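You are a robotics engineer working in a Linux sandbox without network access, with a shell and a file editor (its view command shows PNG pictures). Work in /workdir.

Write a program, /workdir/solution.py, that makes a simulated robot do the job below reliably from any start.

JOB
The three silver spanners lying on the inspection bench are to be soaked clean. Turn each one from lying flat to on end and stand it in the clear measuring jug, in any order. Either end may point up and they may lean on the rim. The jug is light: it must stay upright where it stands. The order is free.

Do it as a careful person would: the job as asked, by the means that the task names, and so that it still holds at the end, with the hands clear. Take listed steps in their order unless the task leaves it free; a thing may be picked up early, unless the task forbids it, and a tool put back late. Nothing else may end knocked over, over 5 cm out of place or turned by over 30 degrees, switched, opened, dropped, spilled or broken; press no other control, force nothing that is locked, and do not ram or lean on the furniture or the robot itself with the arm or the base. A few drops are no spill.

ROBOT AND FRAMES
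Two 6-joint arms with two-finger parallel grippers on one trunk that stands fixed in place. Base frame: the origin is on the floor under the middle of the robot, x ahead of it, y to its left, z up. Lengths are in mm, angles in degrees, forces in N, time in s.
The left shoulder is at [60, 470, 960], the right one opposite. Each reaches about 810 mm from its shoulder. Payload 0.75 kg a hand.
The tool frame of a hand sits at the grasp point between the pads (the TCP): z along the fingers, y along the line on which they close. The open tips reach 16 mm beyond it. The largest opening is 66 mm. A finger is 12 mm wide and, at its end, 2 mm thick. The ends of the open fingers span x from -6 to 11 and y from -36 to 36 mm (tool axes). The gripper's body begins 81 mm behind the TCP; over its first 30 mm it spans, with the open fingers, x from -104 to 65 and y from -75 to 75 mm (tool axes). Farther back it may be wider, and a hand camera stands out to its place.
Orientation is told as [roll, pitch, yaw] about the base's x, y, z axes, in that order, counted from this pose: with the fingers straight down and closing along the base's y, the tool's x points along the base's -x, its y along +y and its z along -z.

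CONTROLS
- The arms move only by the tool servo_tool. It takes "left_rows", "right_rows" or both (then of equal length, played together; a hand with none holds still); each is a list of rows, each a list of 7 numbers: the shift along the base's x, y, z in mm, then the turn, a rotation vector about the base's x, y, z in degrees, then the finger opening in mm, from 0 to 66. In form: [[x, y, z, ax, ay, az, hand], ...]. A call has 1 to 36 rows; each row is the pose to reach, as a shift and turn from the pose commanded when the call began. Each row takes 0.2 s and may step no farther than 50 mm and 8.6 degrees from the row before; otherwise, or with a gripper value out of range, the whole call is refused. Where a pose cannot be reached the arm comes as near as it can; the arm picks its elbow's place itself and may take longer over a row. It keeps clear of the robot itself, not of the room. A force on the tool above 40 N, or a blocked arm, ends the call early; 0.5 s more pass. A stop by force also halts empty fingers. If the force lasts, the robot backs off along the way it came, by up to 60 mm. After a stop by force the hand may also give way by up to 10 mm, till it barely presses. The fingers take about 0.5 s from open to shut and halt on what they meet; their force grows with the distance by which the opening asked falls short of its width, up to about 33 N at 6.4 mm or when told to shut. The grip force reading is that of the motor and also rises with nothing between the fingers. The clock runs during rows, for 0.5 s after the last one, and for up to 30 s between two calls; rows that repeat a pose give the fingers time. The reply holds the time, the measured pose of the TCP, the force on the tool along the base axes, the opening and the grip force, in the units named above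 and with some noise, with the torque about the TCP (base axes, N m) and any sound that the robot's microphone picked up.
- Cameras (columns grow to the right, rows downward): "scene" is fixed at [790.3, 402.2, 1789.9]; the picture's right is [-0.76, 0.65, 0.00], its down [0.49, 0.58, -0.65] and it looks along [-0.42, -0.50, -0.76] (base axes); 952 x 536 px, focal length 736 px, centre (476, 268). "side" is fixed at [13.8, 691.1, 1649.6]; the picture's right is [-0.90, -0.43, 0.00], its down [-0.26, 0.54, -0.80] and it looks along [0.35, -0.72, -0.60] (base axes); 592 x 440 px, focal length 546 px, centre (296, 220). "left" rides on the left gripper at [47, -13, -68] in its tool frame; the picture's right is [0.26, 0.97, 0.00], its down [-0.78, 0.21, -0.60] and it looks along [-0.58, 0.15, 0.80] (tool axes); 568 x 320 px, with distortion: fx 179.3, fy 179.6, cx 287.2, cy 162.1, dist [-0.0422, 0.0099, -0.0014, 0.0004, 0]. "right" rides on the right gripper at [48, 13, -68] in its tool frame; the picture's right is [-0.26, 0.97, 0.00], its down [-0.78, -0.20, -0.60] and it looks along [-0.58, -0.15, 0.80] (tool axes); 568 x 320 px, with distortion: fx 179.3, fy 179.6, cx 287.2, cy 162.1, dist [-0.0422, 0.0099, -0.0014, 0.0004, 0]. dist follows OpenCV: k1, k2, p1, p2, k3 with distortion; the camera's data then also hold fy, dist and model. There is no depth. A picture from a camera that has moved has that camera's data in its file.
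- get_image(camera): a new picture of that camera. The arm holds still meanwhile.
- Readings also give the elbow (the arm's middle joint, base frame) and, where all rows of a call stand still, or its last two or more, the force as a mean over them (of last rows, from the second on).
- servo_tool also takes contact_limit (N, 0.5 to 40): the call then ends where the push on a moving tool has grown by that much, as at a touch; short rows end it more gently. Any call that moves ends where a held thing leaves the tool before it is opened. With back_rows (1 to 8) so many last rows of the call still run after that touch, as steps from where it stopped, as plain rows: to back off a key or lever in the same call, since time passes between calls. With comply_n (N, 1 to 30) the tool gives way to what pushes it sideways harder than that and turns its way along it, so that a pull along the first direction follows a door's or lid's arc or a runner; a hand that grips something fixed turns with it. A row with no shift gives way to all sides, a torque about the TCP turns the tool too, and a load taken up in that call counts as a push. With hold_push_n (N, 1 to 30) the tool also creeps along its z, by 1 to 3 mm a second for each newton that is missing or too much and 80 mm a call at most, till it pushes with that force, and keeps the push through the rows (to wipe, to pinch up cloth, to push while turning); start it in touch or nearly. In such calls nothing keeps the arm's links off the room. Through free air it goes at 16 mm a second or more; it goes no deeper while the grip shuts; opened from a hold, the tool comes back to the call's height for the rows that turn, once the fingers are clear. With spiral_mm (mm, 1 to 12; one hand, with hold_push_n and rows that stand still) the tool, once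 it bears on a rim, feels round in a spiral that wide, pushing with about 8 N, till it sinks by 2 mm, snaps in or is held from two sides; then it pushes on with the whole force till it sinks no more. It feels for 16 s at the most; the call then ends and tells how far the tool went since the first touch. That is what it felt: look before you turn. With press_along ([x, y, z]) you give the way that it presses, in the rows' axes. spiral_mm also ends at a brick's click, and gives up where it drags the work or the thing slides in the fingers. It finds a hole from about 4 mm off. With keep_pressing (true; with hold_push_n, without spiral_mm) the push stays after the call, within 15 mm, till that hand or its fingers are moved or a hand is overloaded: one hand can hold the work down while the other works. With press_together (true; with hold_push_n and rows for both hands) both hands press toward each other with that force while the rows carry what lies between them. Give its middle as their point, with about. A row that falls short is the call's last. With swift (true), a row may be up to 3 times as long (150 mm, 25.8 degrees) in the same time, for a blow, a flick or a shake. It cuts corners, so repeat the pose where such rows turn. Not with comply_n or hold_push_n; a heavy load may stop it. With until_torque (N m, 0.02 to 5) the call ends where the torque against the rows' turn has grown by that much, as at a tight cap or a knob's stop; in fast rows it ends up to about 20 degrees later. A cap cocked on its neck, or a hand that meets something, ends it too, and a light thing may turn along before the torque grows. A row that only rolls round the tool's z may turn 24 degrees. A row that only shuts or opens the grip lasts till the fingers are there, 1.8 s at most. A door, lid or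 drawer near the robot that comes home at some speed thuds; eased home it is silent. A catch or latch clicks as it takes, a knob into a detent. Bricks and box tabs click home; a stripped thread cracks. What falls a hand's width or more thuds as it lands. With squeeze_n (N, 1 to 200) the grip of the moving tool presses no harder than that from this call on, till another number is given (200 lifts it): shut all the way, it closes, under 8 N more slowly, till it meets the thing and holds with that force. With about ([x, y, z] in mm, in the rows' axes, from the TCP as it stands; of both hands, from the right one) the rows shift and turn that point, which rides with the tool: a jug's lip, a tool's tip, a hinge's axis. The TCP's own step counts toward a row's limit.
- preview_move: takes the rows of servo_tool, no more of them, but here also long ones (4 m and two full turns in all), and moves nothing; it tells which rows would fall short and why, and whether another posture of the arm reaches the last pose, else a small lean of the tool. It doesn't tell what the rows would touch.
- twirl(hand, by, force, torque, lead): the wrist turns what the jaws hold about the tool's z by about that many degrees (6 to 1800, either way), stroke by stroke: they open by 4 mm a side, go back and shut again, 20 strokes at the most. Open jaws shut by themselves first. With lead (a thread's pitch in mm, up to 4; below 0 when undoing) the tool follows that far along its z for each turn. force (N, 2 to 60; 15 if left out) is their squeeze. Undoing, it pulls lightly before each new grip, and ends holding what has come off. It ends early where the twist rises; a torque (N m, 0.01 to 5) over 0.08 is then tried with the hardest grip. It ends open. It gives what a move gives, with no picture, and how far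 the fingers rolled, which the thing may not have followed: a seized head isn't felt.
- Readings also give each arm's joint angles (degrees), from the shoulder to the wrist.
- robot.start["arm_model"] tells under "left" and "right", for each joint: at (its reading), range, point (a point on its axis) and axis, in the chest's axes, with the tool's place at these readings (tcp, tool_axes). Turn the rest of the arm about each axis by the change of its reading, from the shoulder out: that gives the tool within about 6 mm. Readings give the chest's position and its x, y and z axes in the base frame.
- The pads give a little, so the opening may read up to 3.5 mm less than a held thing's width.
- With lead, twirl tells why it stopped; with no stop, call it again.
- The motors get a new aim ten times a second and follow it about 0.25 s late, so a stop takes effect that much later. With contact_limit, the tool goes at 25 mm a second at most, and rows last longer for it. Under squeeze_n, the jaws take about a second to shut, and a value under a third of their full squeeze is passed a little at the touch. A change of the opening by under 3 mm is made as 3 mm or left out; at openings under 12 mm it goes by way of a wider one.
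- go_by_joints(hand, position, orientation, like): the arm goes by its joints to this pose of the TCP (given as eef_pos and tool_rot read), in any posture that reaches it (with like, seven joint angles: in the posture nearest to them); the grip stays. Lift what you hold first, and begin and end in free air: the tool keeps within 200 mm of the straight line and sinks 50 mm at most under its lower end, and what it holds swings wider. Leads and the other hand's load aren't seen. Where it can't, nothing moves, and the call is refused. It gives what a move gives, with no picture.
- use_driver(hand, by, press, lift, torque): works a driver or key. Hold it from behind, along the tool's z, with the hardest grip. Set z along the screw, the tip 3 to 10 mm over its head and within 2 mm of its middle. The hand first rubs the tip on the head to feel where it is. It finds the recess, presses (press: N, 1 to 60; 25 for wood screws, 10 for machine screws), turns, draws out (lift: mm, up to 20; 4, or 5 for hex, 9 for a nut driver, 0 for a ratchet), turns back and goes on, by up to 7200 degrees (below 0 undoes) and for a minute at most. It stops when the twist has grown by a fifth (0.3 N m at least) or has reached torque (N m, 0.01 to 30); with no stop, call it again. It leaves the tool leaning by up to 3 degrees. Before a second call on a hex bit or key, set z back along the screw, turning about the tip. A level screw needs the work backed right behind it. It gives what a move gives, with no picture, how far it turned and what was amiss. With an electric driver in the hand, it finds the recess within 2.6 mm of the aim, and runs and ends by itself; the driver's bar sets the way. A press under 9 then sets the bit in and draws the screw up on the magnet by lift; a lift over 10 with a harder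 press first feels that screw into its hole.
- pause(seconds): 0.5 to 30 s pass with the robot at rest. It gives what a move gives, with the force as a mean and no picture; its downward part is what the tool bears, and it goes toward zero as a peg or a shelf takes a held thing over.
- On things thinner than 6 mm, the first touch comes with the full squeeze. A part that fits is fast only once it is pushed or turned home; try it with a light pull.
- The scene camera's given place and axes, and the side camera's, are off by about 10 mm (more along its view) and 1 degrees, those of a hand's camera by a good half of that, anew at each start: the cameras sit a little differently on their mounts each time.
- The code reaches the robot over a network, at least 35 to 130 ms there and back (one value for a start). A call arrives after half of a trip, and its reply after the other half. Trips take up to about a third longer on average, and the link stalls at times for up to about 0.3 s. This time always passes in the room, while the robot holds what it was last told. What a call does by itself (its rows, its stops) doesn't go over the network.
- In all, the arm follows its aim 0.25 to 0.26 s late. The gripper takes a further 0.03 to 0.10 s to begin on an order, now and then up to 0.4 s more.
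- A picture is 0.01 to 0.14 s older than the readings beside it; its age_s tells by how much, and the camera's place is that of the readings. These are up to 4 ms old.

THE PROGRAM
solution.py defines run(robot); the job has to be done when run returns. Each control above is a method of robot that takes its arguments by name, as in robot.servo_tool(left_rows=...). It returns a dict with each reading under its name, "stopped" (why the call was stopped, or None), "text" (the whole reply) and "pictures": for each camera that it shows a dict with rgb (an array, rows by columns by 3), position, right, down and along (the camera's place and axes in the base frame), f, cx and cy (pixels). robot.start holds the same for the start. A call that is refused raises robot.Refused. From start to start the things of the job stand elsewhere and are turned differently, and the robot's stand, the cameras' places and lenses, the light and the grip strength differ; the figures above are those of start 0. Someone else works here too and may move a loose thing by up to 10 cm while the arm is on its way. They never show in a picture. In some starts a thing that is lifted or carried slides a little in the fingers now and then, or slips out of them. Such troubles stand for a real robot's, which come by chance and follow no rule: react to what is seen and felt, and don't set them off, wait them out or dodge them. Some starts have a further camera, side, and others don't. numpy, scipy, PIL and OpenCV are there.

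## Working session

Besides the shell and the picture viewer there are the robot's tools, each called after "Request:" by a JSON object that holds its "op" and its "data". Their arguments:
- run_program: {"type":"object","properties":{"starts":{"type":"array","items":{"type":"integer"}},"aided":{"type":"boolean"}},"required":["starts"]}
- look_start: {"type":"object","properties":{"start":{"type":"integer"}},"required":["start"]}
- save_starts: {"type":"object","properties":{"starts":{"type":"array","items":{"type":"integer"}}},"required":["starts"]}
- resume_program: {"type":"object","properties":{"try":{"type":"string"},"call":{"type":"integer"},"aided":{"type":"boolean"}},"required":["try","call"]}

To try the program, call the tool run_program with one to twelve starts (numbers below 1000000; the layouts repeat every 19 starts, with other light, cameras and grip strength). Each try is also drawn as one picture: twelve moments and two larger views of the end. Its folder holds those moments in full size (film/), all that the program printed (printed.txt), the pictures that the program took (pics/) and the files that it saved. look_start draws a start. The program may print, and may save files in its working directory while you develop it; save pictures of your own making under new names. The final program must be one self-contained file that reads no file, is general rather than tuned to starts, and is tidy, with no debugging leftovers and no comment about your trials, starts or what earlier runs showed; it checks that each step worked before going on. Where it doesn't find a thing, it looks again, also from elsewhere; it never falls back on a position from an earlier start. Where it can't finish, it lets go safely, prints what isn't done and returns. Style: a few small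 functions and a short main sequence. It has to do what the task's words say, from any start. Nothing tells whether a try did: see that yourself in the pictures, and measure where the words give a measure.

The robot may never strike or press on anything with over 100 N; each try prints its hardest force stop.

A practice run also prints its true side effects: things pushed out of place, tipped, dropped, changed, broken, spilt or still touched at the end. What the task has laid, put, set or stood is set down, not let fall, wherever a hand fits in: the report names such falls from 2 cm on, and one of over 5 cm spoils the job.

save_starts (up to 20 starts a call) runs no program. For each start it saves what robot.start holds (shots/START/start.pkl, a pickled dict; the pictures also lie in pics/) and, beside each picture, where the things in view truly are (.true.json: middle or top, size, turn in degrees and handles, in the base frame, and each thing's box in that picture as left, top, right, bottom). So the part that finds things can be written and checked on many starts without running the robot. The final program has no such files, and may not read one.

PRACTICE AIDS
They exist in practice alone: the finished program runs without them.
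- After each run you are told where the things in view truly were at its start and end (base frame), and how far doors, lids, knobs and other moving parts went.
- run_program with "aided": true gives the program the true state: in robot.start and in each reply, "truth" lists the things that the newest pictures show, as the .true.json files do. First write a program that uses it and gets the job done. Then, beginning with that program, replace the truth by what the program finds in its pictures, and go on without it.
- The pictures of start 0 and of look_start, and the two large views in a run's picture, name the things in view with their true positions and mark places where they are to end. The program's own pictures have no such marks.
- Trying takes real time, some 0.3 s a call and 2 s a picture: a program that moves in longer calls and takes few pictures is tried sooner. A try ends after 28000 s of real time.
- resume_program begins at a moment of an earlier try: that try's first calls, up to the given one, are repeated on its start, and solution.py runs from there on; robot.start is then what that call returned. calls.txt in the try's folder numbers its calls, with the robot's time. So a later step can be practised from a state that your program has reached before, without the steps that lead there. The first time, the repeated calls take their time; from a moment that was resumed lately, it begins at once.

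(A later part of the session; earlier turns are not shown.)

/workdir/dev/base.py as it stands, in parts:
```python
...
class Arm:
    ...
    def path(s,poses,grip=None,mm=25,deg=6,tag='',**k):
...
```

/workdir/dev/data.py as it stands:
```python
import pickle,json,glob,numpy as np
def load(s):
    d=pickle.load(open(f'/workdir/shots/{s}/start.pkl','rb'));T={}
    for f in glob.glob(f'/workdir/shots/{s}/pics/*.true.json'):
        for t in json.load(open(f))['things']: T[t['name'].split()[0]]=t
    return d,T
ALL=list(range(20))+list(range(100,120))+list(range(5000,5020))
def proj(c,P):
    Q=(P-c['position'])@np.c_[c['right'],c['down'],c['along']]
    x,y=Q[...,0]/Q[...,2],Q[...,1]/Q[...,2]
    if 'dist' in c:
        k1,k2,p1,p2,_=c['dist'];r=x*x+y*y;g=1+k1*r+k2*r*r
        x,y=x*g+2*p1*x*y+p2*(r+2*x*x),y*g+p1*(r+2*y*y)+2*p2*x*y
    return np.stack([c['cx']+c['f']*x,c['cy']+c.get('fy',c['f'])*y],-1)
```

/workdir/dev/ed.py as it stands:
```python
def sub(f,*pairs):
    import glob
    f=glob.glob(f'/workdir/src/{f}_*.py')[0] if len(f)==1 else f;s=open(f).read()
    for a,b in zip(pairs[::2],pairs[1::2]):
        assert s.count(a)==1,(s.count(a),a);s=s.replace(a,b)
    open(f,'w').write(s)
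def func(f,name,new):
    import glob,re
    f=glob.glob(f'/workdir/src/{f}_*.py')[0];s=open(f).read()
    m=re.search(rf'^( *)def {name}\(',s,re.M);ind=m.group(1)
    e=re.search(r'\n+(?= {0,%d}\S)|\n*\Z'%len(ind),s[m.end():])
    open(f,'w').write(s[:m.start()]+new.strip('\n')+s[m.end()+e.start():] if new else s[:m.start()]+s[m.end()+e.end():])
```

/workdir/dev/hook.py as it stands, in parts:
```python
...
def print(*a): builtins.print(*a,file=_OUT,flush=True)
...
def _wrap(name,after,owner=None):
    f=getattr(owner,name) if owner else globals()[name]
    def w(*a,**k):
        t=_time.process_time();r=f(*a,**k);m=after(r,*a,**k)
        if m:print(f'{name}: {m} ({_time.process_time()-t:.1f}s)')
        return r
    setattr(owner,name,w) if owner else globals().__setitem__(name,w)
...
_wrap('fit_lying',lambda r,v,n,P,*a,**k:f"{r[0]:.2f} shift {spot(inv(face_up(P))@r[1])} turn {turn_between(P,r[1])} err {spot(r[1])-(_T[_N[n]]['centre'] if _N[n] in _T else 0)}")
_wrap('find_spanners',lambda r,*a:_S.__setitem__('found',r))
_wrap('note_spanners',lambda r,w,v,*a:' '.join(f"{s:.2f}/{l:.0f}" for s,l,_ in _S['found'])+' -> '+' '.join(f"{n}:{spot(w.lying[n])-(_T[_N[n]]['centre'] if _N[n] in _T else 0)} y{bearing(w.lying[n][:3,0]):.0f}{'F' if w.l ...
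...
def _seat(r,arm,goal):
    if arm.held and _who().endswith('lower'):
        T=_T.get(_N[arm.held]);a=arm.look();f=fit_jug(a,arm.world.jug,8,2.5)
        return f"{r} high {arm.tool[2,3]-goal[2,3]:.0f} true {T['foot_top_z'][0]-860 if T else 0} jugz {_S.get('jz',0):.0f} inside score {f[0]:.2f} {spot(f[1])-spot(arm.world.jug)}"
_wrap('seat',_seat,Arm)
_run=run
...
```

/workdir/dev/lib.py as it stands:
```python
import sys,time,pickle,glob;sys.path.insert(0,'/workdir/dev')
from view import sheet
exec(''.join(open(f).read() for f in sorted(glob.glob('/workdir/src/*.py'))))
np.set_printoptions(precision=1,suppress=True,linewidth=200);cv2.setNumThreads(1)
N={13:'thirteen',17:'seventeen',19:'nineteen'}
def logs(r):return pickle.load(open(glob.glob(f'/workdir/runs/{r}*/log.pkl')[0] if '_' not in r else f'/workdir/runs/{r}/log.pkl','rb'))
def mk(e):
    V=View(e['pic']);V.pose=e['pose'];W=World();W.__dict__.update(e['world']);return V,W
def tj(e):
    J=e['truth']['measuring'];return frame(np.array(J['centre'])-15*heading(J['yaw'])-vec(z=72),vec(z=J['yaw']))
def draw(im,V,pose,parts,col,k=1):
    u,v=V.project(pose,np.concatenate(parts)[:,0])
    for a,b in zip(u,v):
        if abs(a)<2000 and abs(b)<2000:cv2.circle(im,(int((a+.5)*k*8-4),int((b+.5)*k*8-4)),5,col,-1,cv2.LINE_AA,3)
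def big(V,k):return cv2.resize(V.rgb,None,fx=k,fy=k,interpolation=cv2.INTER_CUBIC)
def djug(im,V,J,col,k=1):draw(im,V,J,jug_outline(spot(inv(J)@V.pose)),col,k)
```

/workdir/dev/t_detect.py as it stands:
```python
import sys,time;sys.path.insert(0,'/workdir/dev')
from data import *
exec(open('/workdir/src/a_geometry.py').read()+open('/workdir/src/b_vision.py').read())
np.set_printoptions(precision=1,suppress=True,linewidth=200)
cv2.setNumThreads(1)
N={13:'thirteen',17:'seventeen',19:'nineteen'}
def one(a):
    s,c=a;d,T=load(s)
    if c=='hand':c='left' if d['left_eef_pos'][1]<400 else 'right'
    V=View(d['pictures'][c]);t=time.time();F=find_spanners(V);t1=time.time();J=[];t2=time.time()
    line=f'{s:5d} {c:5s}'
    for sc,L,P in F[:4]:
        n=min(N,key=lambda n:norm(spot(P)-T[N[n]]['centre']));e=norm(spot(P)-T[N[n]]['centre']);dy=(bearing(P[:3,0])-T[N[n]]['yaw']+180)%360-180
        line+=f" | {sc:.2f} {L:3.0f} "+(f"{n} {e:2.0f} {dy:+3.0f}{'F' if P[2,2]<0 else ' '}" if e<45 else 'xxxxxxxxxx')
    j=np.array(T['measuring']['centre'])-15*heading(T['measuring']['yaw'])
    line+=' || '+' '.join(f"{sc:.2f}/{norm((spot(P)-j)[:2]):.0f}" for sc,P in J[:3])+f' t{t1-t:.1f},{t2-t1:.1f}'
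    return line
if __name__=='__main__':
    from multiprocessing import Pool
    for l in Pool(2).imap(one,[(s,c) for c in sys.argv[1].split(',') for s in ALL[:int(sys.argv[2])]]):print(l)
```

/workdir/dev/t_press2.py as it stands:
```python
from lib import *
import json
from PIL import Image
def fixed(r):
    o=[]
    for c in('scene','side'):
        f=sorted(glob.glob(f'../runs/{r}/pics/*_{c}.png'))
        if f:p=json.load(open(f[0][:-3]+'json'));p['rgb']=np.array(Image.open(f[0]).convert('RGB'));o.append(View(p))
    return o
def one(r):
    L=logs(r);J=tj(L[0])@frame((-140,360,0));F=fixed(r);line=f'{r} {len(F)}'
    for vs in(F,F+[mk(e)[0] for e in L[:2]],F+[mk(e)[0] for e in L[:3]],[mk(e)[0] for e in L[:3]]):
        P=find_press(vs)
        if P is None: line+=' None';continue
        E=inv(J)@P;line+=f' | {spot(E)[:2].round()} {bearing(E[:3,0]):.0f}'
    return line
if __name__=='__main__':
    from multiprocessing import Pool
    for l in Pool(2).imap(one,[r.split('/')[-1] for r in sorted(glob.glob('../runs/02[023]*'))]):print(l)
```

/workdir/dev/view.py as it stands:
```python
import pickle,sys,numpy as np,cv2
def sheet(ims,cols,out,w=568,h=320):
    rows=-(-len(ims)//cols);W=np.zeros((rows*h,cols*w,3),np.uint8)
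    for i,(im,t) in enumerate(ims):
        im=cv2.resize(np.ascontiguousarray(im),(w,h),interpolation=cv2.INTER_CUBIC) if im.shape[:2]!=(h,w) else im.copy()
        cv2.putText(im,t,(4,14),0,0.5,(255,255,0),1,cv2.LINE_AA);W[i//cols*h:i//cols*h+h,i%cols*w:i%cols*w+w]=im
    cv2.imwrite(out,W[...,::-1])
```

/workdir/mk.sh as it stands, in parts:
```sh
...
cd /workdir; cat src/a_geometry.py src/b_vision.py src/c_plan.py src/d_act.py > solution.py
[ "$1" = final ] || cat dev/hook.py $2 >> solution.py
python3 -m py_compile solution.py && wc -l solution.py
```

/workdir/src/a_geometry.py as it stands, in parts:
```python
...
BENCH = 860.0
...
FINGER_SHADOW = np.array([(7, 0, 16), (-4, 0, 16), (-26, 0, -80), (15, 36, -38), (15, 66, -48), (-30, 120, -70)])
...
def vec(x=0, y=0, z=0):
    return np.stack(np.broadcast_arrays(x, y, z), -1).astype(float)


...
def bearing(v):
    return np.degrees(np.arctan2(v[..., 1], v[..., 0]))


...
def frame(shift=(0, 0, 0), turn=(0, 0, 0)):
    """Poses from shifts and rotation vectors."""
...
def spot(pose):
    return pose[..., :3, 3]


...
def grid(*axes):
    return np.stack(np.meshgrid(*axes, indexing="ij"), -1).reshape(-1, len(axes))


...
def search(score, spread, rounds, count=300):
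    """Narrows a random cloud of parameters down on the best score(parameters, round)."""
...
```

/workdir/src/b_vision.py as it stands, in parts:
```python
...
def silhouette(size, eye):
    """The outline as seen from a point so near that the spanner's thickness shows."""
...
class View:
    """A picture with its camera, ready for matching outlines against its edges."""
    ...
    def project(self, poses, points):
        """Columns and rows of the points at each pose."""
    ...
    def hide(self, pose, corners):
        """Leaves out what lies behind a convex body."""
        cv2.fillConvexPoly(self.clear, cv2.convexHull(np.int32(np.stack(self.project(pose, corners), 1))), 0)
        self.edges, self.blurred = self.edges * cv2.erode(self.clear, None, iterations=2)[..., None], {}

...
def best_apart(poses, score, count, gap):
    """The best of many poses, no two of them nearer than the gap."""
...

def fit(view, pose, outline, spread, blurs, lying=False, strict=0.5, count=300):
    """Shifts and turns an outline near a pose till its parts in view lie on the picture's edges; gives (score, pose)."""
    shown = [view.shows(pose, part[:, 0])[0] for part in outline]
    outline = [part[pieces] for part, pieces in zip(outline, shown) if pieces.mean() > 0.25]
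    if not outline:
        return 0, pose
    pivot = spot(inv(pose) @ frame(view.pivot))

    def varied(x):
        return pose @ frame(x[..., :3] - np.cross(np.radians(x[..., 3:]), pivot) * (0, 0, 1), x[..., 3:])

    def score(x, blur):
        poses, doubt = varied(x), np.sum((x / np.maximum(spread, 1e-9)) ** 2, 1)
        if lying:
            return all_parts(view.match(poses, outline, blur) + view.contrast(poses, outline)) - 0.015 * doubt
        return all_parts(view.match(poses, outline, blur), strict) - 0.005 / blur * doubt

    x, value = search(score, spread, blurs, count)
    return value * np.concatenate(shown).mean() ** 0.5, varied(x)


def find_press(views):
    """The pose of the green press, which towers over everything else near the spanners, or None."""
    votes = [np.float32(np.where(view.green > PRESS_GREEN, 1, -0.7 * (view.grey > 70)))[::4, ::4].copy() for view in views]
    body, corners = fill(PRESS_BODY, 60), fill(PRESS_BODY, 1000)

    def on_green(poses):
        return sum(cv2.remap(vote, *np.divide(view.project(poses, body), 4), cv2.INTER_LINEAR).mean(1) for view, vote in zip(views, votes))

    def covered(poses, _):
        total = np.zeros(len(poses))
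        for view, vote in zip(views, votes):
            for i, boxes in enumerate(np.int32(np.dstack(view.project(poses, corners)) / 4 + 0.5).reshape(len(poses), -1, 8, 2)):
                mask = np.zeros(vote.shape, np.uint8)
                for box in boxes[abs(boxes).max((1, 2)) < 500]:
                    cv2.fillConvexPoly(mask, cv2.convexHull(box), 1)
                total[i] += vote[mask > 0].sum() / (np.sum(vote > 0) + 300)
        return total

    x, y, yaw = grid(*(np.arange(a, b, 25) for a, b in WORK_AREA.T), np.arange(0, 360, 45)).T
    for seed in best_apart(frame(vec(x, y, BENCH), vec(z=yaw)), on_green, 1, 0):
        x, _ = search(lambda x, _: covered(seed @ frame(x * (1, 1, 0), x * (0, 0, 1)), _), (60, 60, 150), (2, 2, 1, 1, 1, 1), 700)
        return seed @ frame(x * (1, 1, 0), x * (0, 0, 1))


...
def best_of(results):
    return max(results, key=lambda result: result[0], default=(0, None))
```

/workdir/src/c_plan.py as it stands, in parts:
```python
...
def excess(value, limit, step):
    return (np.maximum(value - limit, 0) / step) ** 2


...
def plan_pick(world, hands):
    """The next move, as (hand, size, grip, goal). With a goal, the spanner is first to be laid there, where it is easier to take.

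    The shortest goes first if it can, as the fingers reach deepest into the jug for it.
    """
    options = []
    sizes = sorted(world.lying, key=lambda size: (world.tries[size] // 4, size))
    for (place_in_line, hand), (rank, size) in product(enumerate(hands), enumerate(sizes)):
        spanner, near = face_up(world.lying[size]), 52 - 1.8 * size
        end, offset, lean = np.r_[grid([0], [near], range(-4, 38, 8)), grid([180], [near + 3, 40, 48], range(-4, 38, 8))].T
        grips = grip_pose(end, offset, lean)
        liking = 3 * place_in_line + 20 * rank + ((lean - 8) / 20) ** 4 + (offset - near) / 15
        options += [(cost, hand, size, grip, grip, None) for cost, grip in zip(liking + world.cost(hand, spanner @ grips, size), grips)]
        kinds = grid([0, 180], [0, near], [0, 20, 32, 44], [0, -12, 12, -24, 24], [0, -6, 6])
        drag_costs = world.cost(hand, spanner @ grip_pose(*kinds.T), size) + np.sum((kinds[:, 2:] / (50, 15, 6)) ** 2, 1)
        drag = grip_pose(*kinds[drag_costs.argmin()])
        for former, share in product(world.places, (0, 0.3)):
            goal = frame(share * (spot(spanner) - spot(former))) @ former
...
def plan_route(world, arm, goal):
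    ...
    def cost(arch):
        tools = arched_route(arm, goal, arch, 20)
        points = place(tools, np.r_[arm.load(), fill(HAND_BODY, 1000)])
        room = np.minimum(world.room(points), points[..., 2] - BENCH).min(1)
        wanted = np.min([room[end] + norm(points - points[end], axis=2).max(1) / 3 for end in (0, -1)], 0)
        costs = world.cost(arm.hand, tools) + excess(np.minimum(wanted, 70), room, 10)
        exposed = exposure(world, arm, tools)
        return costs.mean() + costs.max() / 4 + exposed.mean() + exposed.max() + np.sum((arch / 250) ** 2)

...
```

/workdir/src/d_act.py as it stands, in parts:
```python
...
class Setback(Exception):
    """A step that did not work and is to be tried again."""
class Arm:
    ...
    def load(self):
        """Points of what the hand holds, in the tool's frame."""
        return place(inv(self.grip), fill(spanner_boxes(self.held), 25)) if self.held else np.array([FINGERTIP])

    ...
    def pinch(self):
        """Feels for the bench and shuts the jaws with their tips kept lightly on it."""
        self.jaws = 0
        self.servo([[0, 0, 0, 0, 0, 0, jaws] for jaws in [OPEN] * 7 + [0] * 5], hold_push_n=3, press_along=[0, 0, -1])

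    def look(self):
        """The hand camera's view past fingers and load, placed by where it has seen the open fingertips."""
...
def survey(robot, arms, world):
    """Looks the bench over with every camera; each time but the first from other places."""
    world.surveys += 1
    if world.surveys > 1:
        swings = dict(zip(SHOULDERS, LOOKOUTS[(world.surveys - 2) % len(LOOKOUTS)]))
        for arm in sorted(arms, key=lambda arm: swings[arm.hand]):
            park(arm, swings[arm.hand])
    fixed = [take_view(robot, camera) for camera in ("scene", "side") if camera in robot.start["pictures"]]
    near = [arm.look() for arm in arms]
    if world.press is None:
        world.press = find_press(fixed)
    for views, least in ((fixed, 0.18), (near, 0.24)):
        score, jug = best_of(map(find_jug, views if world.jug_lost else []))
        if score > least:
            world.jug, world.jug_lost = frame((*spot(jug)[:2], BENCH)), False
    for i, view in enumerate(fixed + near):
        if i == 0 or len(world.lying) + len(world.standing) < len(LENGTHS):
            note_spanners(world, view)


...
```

```bash
cd /workdir && cat > /tmp/e.py <<'E'
import sys;sys.path.insert(0,'/workdir/dev')
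from ed import *
sub('c','''excess(np.minimum(wanted, 70), room, 10)
''','''excess(np.minimum(wanted, 70), room, 10) + excess(np.minimum(wanted, 40), room, 3)
''')
sub('d','find_press(fixed)','find_press(fixed + near)')
E
python3 /tmp/e.py; cd dev; export OMP_NUM_THREADS=1 OPENBLAS_NUM_THREADS=1; python3 t_route.py; echo; cat > t_press.py <<'E'
from t_detect import *
def one(s):
    d,T=load(s);V={c:View(p) for c,p in d['pictures'].items()};y=T['measuring']['yaw']
    J=frame(T['measuring']['centre'],vec(z=y))@frame((-155,360,-72));line=f'{s:5d} {len(V)}';bad=0
    for cs in(('scene','left','right'),V):
        P=find_press([V[c] for c in cs])
        if P is None: line+=' None';bad=1;continue
        E=inv(J)@P;line+=f' | {spot(E)[:2].round()} {bearing(E[:3,0]):.0f}';bad|=norm(spot(E))>35 or abs(bearing(E[:3,0]))>15
    return line if bad else None
if __name__=='__main__':
    from multiprocessing import Pool
    for l in Pool(2).imap(one,ALL):l and print(l)
    print(len(ALL))
E
python3 t_press.py
```

```text
t5 r 13 0.15 48 1 | t5 r 17 0.85 40 0 | t5 r 19 0.11 34 9 | t0 r 13 0.09 44 3 | t0 r 17 0.07 43 1 | t0 r 19 0.09 36 3 | 11 r 13 0.13 43 4 | 11 r 17 0.22 40 0 | 11 l 19 0.11 34 0 | 12 r 13 0.16 46 2 | 12 r 17 0.05 39 1 | 12 r 19 0.08 37 2 | 13 l 13 0.02 44 0 | 13 l 17 0.07 37 0 | 13 l 19 0.14 35 0 | 14 r 13 0.35 45 4 | 14 r 17 0.16 37 1 | 14 r 19 0.22 36 1 | t4 l 13 0.05 39 2 | t4 l 17 0.11 43 1 | t4 l 19 0.19 29 1 | 
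    2 4 | [-21. 143.] 28 | [29.  5.] 7
    4 4 | [ -2. -20.] 180 | [ -2. -19.] -176
    7 4 | [-1. -0.] 179 | [1. 7.] 1
   18 4 | [ 0. -1.] 176 | [-10.   6.] -0
   19 4 | [-8. 19.] 16 | [-11.  16.] 14
  101 4 | [-20. -37.] 176 | [  5. -13.] 2
  102 4 | [-3. -0.] 173 | [-7. -2.] 180
  108 4 | [19. -4.] 178 | [12. 11.] 0
  114 4 | [-9.  3.] 22 | [-7.  1.] 27
  117 4 | [24. 10.] 118 | [  2. -21.] -2
 5003 4 | [-14.  60.] -115 | [ 0. -3.] -4
60
```

```bash
cd /workdir && cat > /tmp/e.py <<'E'
import sys;sys.path.insert(0,'/workdir/dev')
from ed import *
sub('b','''    for seed in best_apart(frame(vec(x, y, BENCH), vec(z=yaw)), on_green, 1, 0):
        x, _ = search(lambda x, _: covered(seed @ frame(x * (1, 1, 0), x * (0, 0, 1)), _), (60, 60, 150), (2, 2, 1, 1, 1, 1), 700)
        return seed @ frame(x * (1, 1, 0), x * (0, 0, 1))
''','''    seeds = best_apart(frame(vec(x, y, BENCH), vec(z=yaw)), on_green, 1, 0)
    return best_of(refined(seed @ frame(turn=vec(z=yaw))) for seed in seeds for yaw in (0, 90, 180, 270))[1]
''','''    x, y, yaw = grid(*(np.arange(a, b, 25)''','''    def refined(seed):
        x, score = search(lambda x, _: covered(seed @ frame(x * (1, 1, 0), x * (0, 0, 1))), (60, 60, 30), (2, 2, 1, 1, 1, 1), 200)
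        return score, seed @ frame(x * (1, 1, 0), x * (0, 0, 1))

    x, y, yaw = grid(*(np.arange(a, b, 25)''','def covered(poses, _):','def covered(poses):')
E
python3 /tmp/e.py; cd dev; export OMP_NUM_THREADS=1 OPENBLAS_NUM_THREADS=1; time python3 t_press.py; ls ../shots/*/pics/*side.png | wc -l; cat t_detect.py | head -20
```

```text
    2 4 | [-20. 143.] 27 | [30.  5.] 7
    4 4 | [ -1. -20.] 180 | [ -0. -19.] -179
    7 4 | [  0. -44.] -179 | [5. 4.] -4
   18 4 | [-0.  0.] 176 | [-9.  9.] 2
   19 4 | [-6. 18.] 15 | [-16.  17.] 16
  102 4 | [-3.  5.] 175 | [-2. -0.] 173
  108 4 | [19. -4.] 178 | [12. 10.] 0
  114 4 | [-11.  12.] 23 | [-7. -3.] 22
  117 4 | [31. 13.] -60 | [  3. -14.] -1
 5016 4 | [-3. 16.] 15 | [ 2. 15.] -3
 5018 4 | [-11.  -2.] -172 | [ -4. -11.] 1
 5019 4 | [-26. -24.] 1 | [  5. -17.] -2
60
60
import sys,time;sys.path.insert(0,'/workdir/dev')
from data import *
exec(open('/workdir/src/a_geometry.py').read()+open('/workdir/src/b_vision.py').read())
np.set_printoptions(precision=1,suppress=True,linewidth=200)
cv2.setNumThreads(1)
N={13:'thirteen',17:'seventeen',19:'nineteen'}
def one(a):
    s,c=a;d,T=load(s)
    if c=='hand':c='left' if d['left_eef_pos'][1]<400 else 'right'
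    V=View(d['pictures'][c]);t=time.time();F=find_spanners(V);t1=time.time();J=[];t2=time.time()
    line=f'{s:5d} {c:5s}'
    for sc,L,P in F[:4]:
        n=min(N,key=lambda n:norm(spot(P)-T[N[n]]['centre']));e=norm(spot(P)-T[N[n]]['centre']);dy=(bearing(P[:3,0])-T[N[n]]['yaw']+180)%360-180
        line+=f" | {sc:.2f} {L:3.0f} "+(f"{n} {e:2.0f} {dy:+3.0f}{'F' if P[2,2]<0 else ' '}" if e<45 else 'xxxxxxxxxx')
    j=np.array(T['measuring']['centre'])-15*heading(T['measuring']['yaw'])
    line+=' || '+' '.join(f"{sc:.2f}/{norm((spot(P)-j)[:2]):.0f}" for sc,P in J[:3])+f' t{t1-t:.1f},{t2-t1:.1f}'
    return line
if __name__=='__main__':
    from multiprocessing import Pool
    for l in Pool(2).imap(one,[(s,c) for c in sys.argv[1].split(',') for s in ALL[:int(sys.argv[2])]]):print(l)
real	2m0.966s
user	3m57.306s
sys	0m1.001s
```

```bash
cd /workdir/dev; export OMP_NUM_THREADS=1 OPENBLAS_NUM_THREADS=1; cat > t_last.py <<'E'
from lib import *
def cases():
    for r in sorted(glob.glob('../runs/02[3-9]*')):
        L=logs(r.split('/')[-1])
        for i,e in enumerate(L):
            if e['who'].endswith('grasp') and e['tool'][2,3]<890:yield r[8:],i,e
def prep(e):
    V,W=mk(e);V.pivot=spot(e['tool']@frame(vec(z=10)))
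    for side in (1,-1):V.hide(e['tool'],(FINGER_SHADOW+vec(y=e['open']/2))*(1,side,1))
    n=min(W.lying,key=lambda n:abs(spot(inv(W.lying[n])@e['tool'])[1]));return V,n,W.lying[n]
def f2(V,n,P):return fit(V,P,silhouette(n,spot(inv(P)@V.pose)),(12,12,4,2,2.5,4),(6,4,4,3,3,2,2,2),lying=True)
if __name__=='__main__':
  ims=[]
  for r,i,e in cases():
    V,n,P=prep(e);o=f'{r} {i} {n}'
    for f in(fit_lying,f2):
        s,Q=f(V,n,P);bad=[f(V,n,P@frame(vec(d))) for d in(-90,-50,50,90)]
        o+=f' | {s:.2f} {spot(inv(P)@Q).round()} '+' '.join(f'{b:.2f}' if norm(spot(B)-spot(Q))>12 else '-' for b,B in bad)
    print(o);im=V.rgb.copy();draw(im,V,Q,silhouette(n,spot(inv(Q)@V.pose)),(255,0,0));ims.append((im,f'{r} {i} {s:.2f}',s))
  sheet([x[:2] for x in sorted(ims,key=lambda x:x[2])[:6]],3,'/tmp/s.png',568,320)
E
python3 t_last.py
```

```text
023_start0 4 13 | 0.44 [-20.   8.   3.] 0.37 0.43 0.51 0.19 | 0.54 [-2. 10.  2.] 0.34 0.42 0.53 0.21
023_start0 7 13 | 0.43 [-11.   8.   2.] 0.50 0.49 0.31 0.21 | 0.54 [-2.  6.  2.] 0.43 0.50 - 0.20
023_start0 15 17 | 0.61 [-2.  6.  6.] 0.35 0.35 0.37 0.23 | 0.68 [-2.  5.  3.] 0.36 0.33 0.43 0.18
023_start0 18 17 | 0.59 [-2.  6.  7.] 0.40 0.38 0.25 0.26 | 0.66 [-2.  6.  2.] 0.30 0.34 0.39 0.19
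023_start0 26 19 | 0.54 [2. 9. 5.] 0.37 0.30 0.25 0.30 | 0.46 [-1. 10.  2.] 0.35 0.29 0.19 0.25
023_start0 29 19 | 0.58 [1. 3. 3.] 0.33 0.35 0.50 0.36 | 0.51 [3. 3. 2.] 0.33 0.36 0.46 0.39
023_start0 32 19 | 0.39 [ 2.  1. -3.] 0.29 0.41 0.31 0.34 | 0.36 [ 2. -1. -0.] 0.29 0.43 0.26 0.30
023_start11 4 13 | 0.59 [-11.  -3.   1.] 0.52 0.54 0.59 0.30 | 0.61 [-12.  -3.  -2.] 0.44 0.48 0.63 0.26
023_start11 12 17 | 0.52 [-10.   0.   0.] 0.35 0.40 0.46 0.25 | 0.59 [-5. -0. -3.] 0.27 0.40 0.43 0.20
023_start11 20 19 | 0.54 [12.  5. -3.] 0.27 0.57 0.46 0.17 | 0.58 [ 9.  5. -6.] 0.24 0.48 0.45 0.25
023_start11 23 19 | 0.63 [-1.  6. -1.] 0.35 0.40 0.24 0.20 | 0.64 [ 3.  6. -3.] 0.37 0.45 0.33 0.25
023_start11 26 19 | 0.45 [ 0.  4. -3.] 0.28 0.63 0.30 0.21 | 0.37 [-1.  6. -3.] 0.24 0.64 0.28 0.25
023_start12 4 13 | 0.58 [-2. -3.  3.] 0.51 0.53 0.55 0.21 | 0.63 [-3. -3.  0.] 0.45 0.46 0.57 0.36
023_start12 7 13 | 0.58 [-0. -2.  2.] 0.42 0.47 0.55 0.23 | 0.52 [-3. -2. -1.] 0.33 0.39 0.52 0.32
023_start12 15 17 | 0.62 [-6. -0.  2.] 0.32 0.39 0.36 0.20 | 0.67 [-5. -1. -2.] 0.37 0.37 0.49 0.30
023_start12 23 19 | 0.51 [-10.   9.  -2.] 0.33 0.32 0.46 0.30 | 0.47 [-12.  10.  -2.] 0.33 0.34 0.35 0.22
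023_start12 26 19 | 0.67 [-6. -3. -0.] 0.43 0.40 0.53 0.21 | 0.65 [-7. -3. -3.] 0.42 0.35 0.56 0.24
023_start13 4 13 | 0.81 [-10.  -1.  -1.] 0.34 0.76 0.58 0.37 | 0.82 [-8. -1. -2.] 0.33 0.71 0.55 0.38
023_start13 7 13 | 0.74 [-9. -2. -2.] 0.37 0.69 0.47 0.37 | 0.81 [-8. -2. -2.] 0.33 0.67 0.51 0.33
023_start13 15 17 | 0.53 [ 2. -3.  1.] 0.32 0.62 0.33 0.24 | 0.47 [ 3. -2. -2.] 0.34 0.61 0.32 0.26
023_start13 23 19 | 0.60 [ 1. -2.  1.] 0.36 0.50 0.30 0.31 | 0.56 [ 2. -2.  1.] 0.34 0.39 0.37 0.27
023_start13 26 19 | 0.56 [5. 2. 2.] 0.23 0.58 0.30 0.27 | 0.57 [ 5.  2. -3.] 0.23 0.56 0.32 0.27
023_start14 6 13 | 0.58 [ 0.  0. -0.] 0.35 0.47 0.49 0.37 | 0.54 [ 3.  4. -8.] 0.35 0.45 0.45 0.36
023_start14 14 17 | 0.72 [-4.  1.  2.] 0.27 0.28 0.40 0.40 | 0.57 [13.  2. -4.] 0.24 0.27 0.46 0.39
023_start14 17 17 | 0.63 [10.  0. -4.] 0.28 0.49 0.52 0.45 | 0.49 [-1.  1. -1.] 0.28 0.50 0.42 0.33
023_start14 25 19 | 0.55 [-7. -0.  3.] 0.38 0.46 0.44 0.33 | 0.58 [-3.  1.  1.] 0.29 0.42 0.37 0.32
023_start14 28 19 | 0.67 [ 2. -1.  1.] 0.27 0.35 0.48 0.33 | 0.61 [-0. -1. -0.] 0.30 0.39 0.38 0.25
023_start4 4 13 | 0.59 [ 3.  1. -2.] 0.33 0.66 0.46 0.28 | 0.57 [ 2.  1. -3.] 0.34 0.46 0.38 0.28
023_start4 11 17 | 0.51 [-2.  6. -7.] 0.28 0.54 0.30 0.27 | 0.47 [ 5. -0. -1.] 0.25 0.48 0.32 0.33
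023_start4 14 17 | 0.38 [-4. 10. -9.] 0.27 0.66 0.23 0.26 | 0.37 [-4.  3. -3.] 0.30 0.64 0.29 0.25
023_start4 22 19 | 0.51 [6. 4. 1.] 0.22 0.52 0.35 0.25 | 0.50 [5. 4. 1.] 0.21 0.56 0.37 0.28
```

View /tmp/s.png

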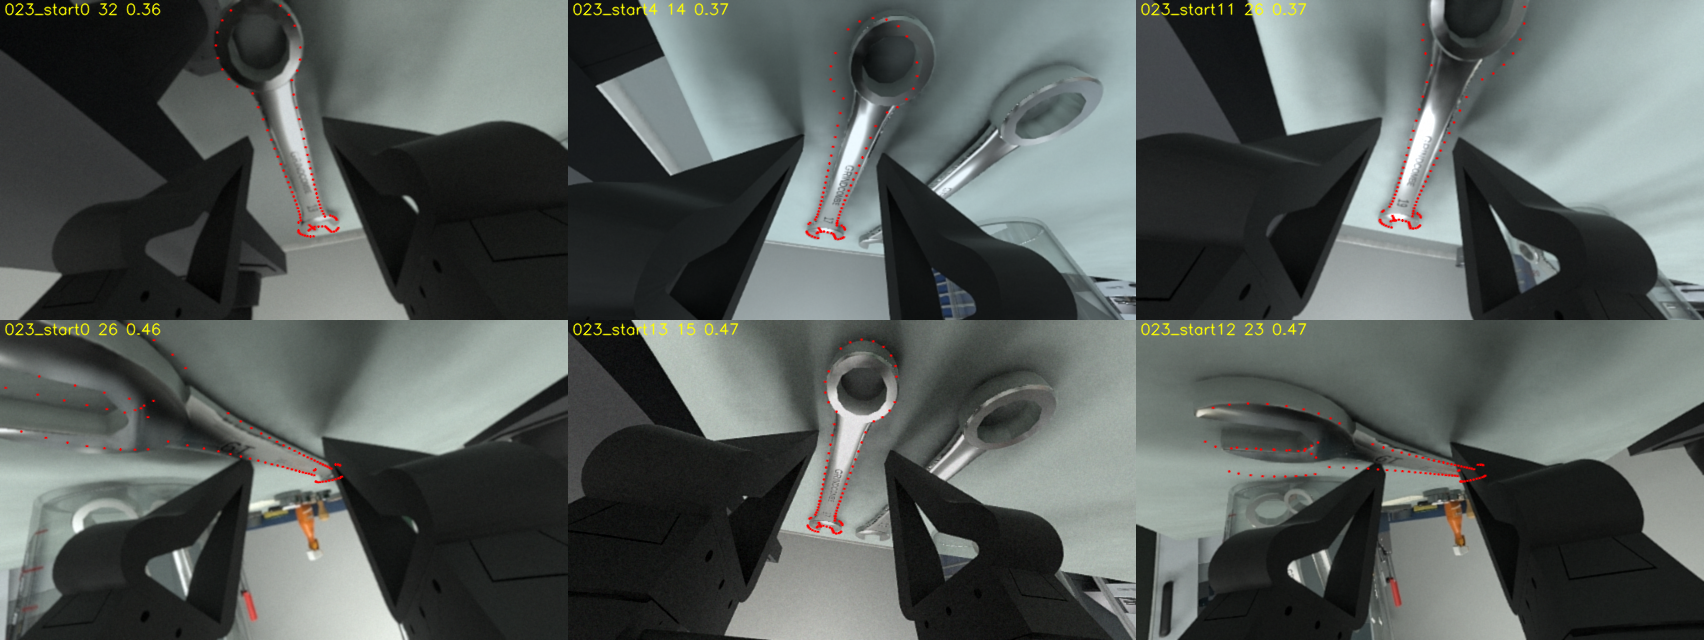

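```bash
cd /workdir/dev; export OMP_NUM_THREADS=1 OPENBLAS_NUM_THREADS=1; cat > t_last2.py <<'E'
from t_last import *
def f3(V,n,P,end,bl,st):
    res=[]
    for Q in(P,P@frame(turn=vec(180))):
        o=silhouette(n,spot(inv(Q)@V.pose));res.append(fit(V,Q,[o[0],o[2 if end>0 else 1]],(7,6,3,1,3,3),bl,strict=st,count=500))
    return best_of(res)
def one(c):
    r,i,e=c;V,n,P=prep(e);end=np.sign((inv(P)@e['tool'])[0,0]);o=[]
    for bl,st in(((8,6,6,4,4,4,3,3,3,2,2,2,2),.5),((8,6,6,4,4,4,3,3,3,2,2,2,2),.9),((8,6,6,4,4,3,3,2,2,2,1.5,1.5,1,1,1),.9)):
        s,Q=f3(V,n,P,end,bl,st);o+=[s*100,spot(inv(P)@Q)[0],f3(V,n,P@frame(vec(-end*40)),end,bl,st)[0]*100]
    return [n*end]+o
if __name__=='__main__':
    from multiprocessing import Pool
    A=np.array(Pool(2).map(one,list(cases())));print(np.int32(A[np.argsort(A[:,0])].T.round()))
E
python3 t_last2.py
```

```text
[[-19 -19 -19 -19 -19 -19 -19 -19 -17 -17 -17 -17 -13 -13 -13 -13  13  13  13  13  13  17  17  17  17  17  19  19  19  19  19]
 [ 37  21  25  26  28  30  19  27  24  30  32  30  33  27  30  25  27  26  25  28  26  24  25  26  24  27  25  18  23  25  25]
 [  0  11  -3   9  -1   3   6   2  -5   3   6   2   2   9   0  10  -2 -12  -1  -7  -9  -3  -8  -2  -1  -9  -3   3 -10  -9   1]
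 [ 20  18  18  24  17  17  14  18  20  15  26  20  14  24  27  22  19  22  18  19  18  12  16  13  13  16  13  16  18  16  17]
 [ 36  21  25  26  27  29  19  27  22  30  31  29  32  26  29  25  27  26  24  28  24  24  24  25  24  26  25  19  23  24  25]
 [  1  11  -3   7  -1   4   6   2  -5   3   6   2   2   7   0   7  -1 -12  -1  -7  -9  -2  -8  -2  -1  -9  -3   2  -9  -9   0]
 [ 17  17  18  24  17  15  14  18  19  12  19  19  14  22  26  21  17  22  12  17  15  11  13  11   9  14  11  18  18  15  16]
 [ 31  19  23  24  26  29  22  24  21  30  31  27  33  21  23  20  28  29  23  26  22  26  22  26  27  24  25  18  20  25  29]
 [  0  11  -3   8  -1   4   3   2  -5   3   6   1   3   5   0   7  -2 -11  -2  -8  -9  -2  -7  -2   2 -10  -4   1  -9  -9   0]
 [ 18  15  17  19  15  15  13  17  17  12  16  15  12  13  22  12  14  22  12  13  14  13  13  10  12  12   9  15  14  14  14]]
```

```bash
cd /workdir && cat > /tmp/e.py <<'E'
import sys;sys.path.insert(0,'/workdir/dev')
from ed import *
sub('b','''def fit(view, pose, outline,''','''def fit_astride(view, size, pose):
    """Fits the shank and the nearer head of a spanner that lies between the open fingers."""
    eye = spot(inv(pose) @ view.pose)
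    shank, ring, fork = silhouette(size, eye)
    blurs = (8, 6, 6, 4, 4, 3, 3, 2, 2, 2, 1.5, 1.5, 1, 1, 1)
    return fit(view, pose, [shank, fork if eye[0] > 0 else ring], (7, 6, 3, 1, 3, 3), blurs, strict=0.9, count=500)


def fit(view, pose, outline,''')
sub('d','''    arm.look()
    arm.pinch()
''','''    if fit_astride(arm.look(), size, spanner)[0] < 0.21 - 0.04 * world.tries[size]:
        raise Setback("the spanner is not between the fingers as planned")
    arm.pinch()
''')
sub('c','[near + 3, 40, 48]','[near + 3, 38, 46]')
sub('dev/hook.py',"_wrap('find_spanners'","_wrap('fit_astride',lambda r,v,n,P:f'{r[0]:.2f} {spot(inv(P)@r[1])}')\n_wrap('find_spanners'")
E
python3 /tmp/e.py; cd dev; export OMP_NUM_THREADS=1 OPENBLAS_NUM_THREADS=1; ls ../runs/021_start4/pics | grep png | head -12 | tr '\n' ' '; grep -n 'ninet' ../runs/021_start4/out.txt | cut -c1-30,90-260 | head -3; cat > t_edge.py <<'E'
from t_press2 import *
def views():
    L=logs('021_start4');return fixed('021_start4')+[mk(L[i])[0] for i in(0,1,2,3,8,9,10)]
C=frame((496,48,878))
if __name__=='__main__':
  ims=[]
  for V in views():
    u,v=V.project(C,np.zeros((1,3)));M=np.float32([[2,0,220-2*u[0]],[0,2,150-2*v[0]]]);ims.append((cv2.warpAffine(V.rgb,M,(440,300),flags=cv2.INTER_CUBIC),str((spot(V.pose)-spot(C)).round())))
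  sheet(ims,3,'/tmp/s.png',440,300)
E
python3 t_edge.py
```

```text
087_scene.png 088_scene.png 089_left.png 090_right.png 095_left.png 099_left.png 110_left.png 117_left.png 121_left.png 136_left.png 143_left.png 146_left.png 236:  #147 360s next_step/gras3 14] o42.0   [ninet [499  47 878] y-103 t81 z-8] [thirt [527 -12 879] y-71 t11 z-3]
237:  #148 364s grasp/pinch l  [495  48 878] y-103 t90 z-9] [thirt [539  -7 872] y-71 t5 z-1]
238:  #149 365s next_step/lay_] o11.8   [ninet [492  48 878] y-103 t101 z-8] [thirt [536  -6 871] y-71 t5 z-2]
```

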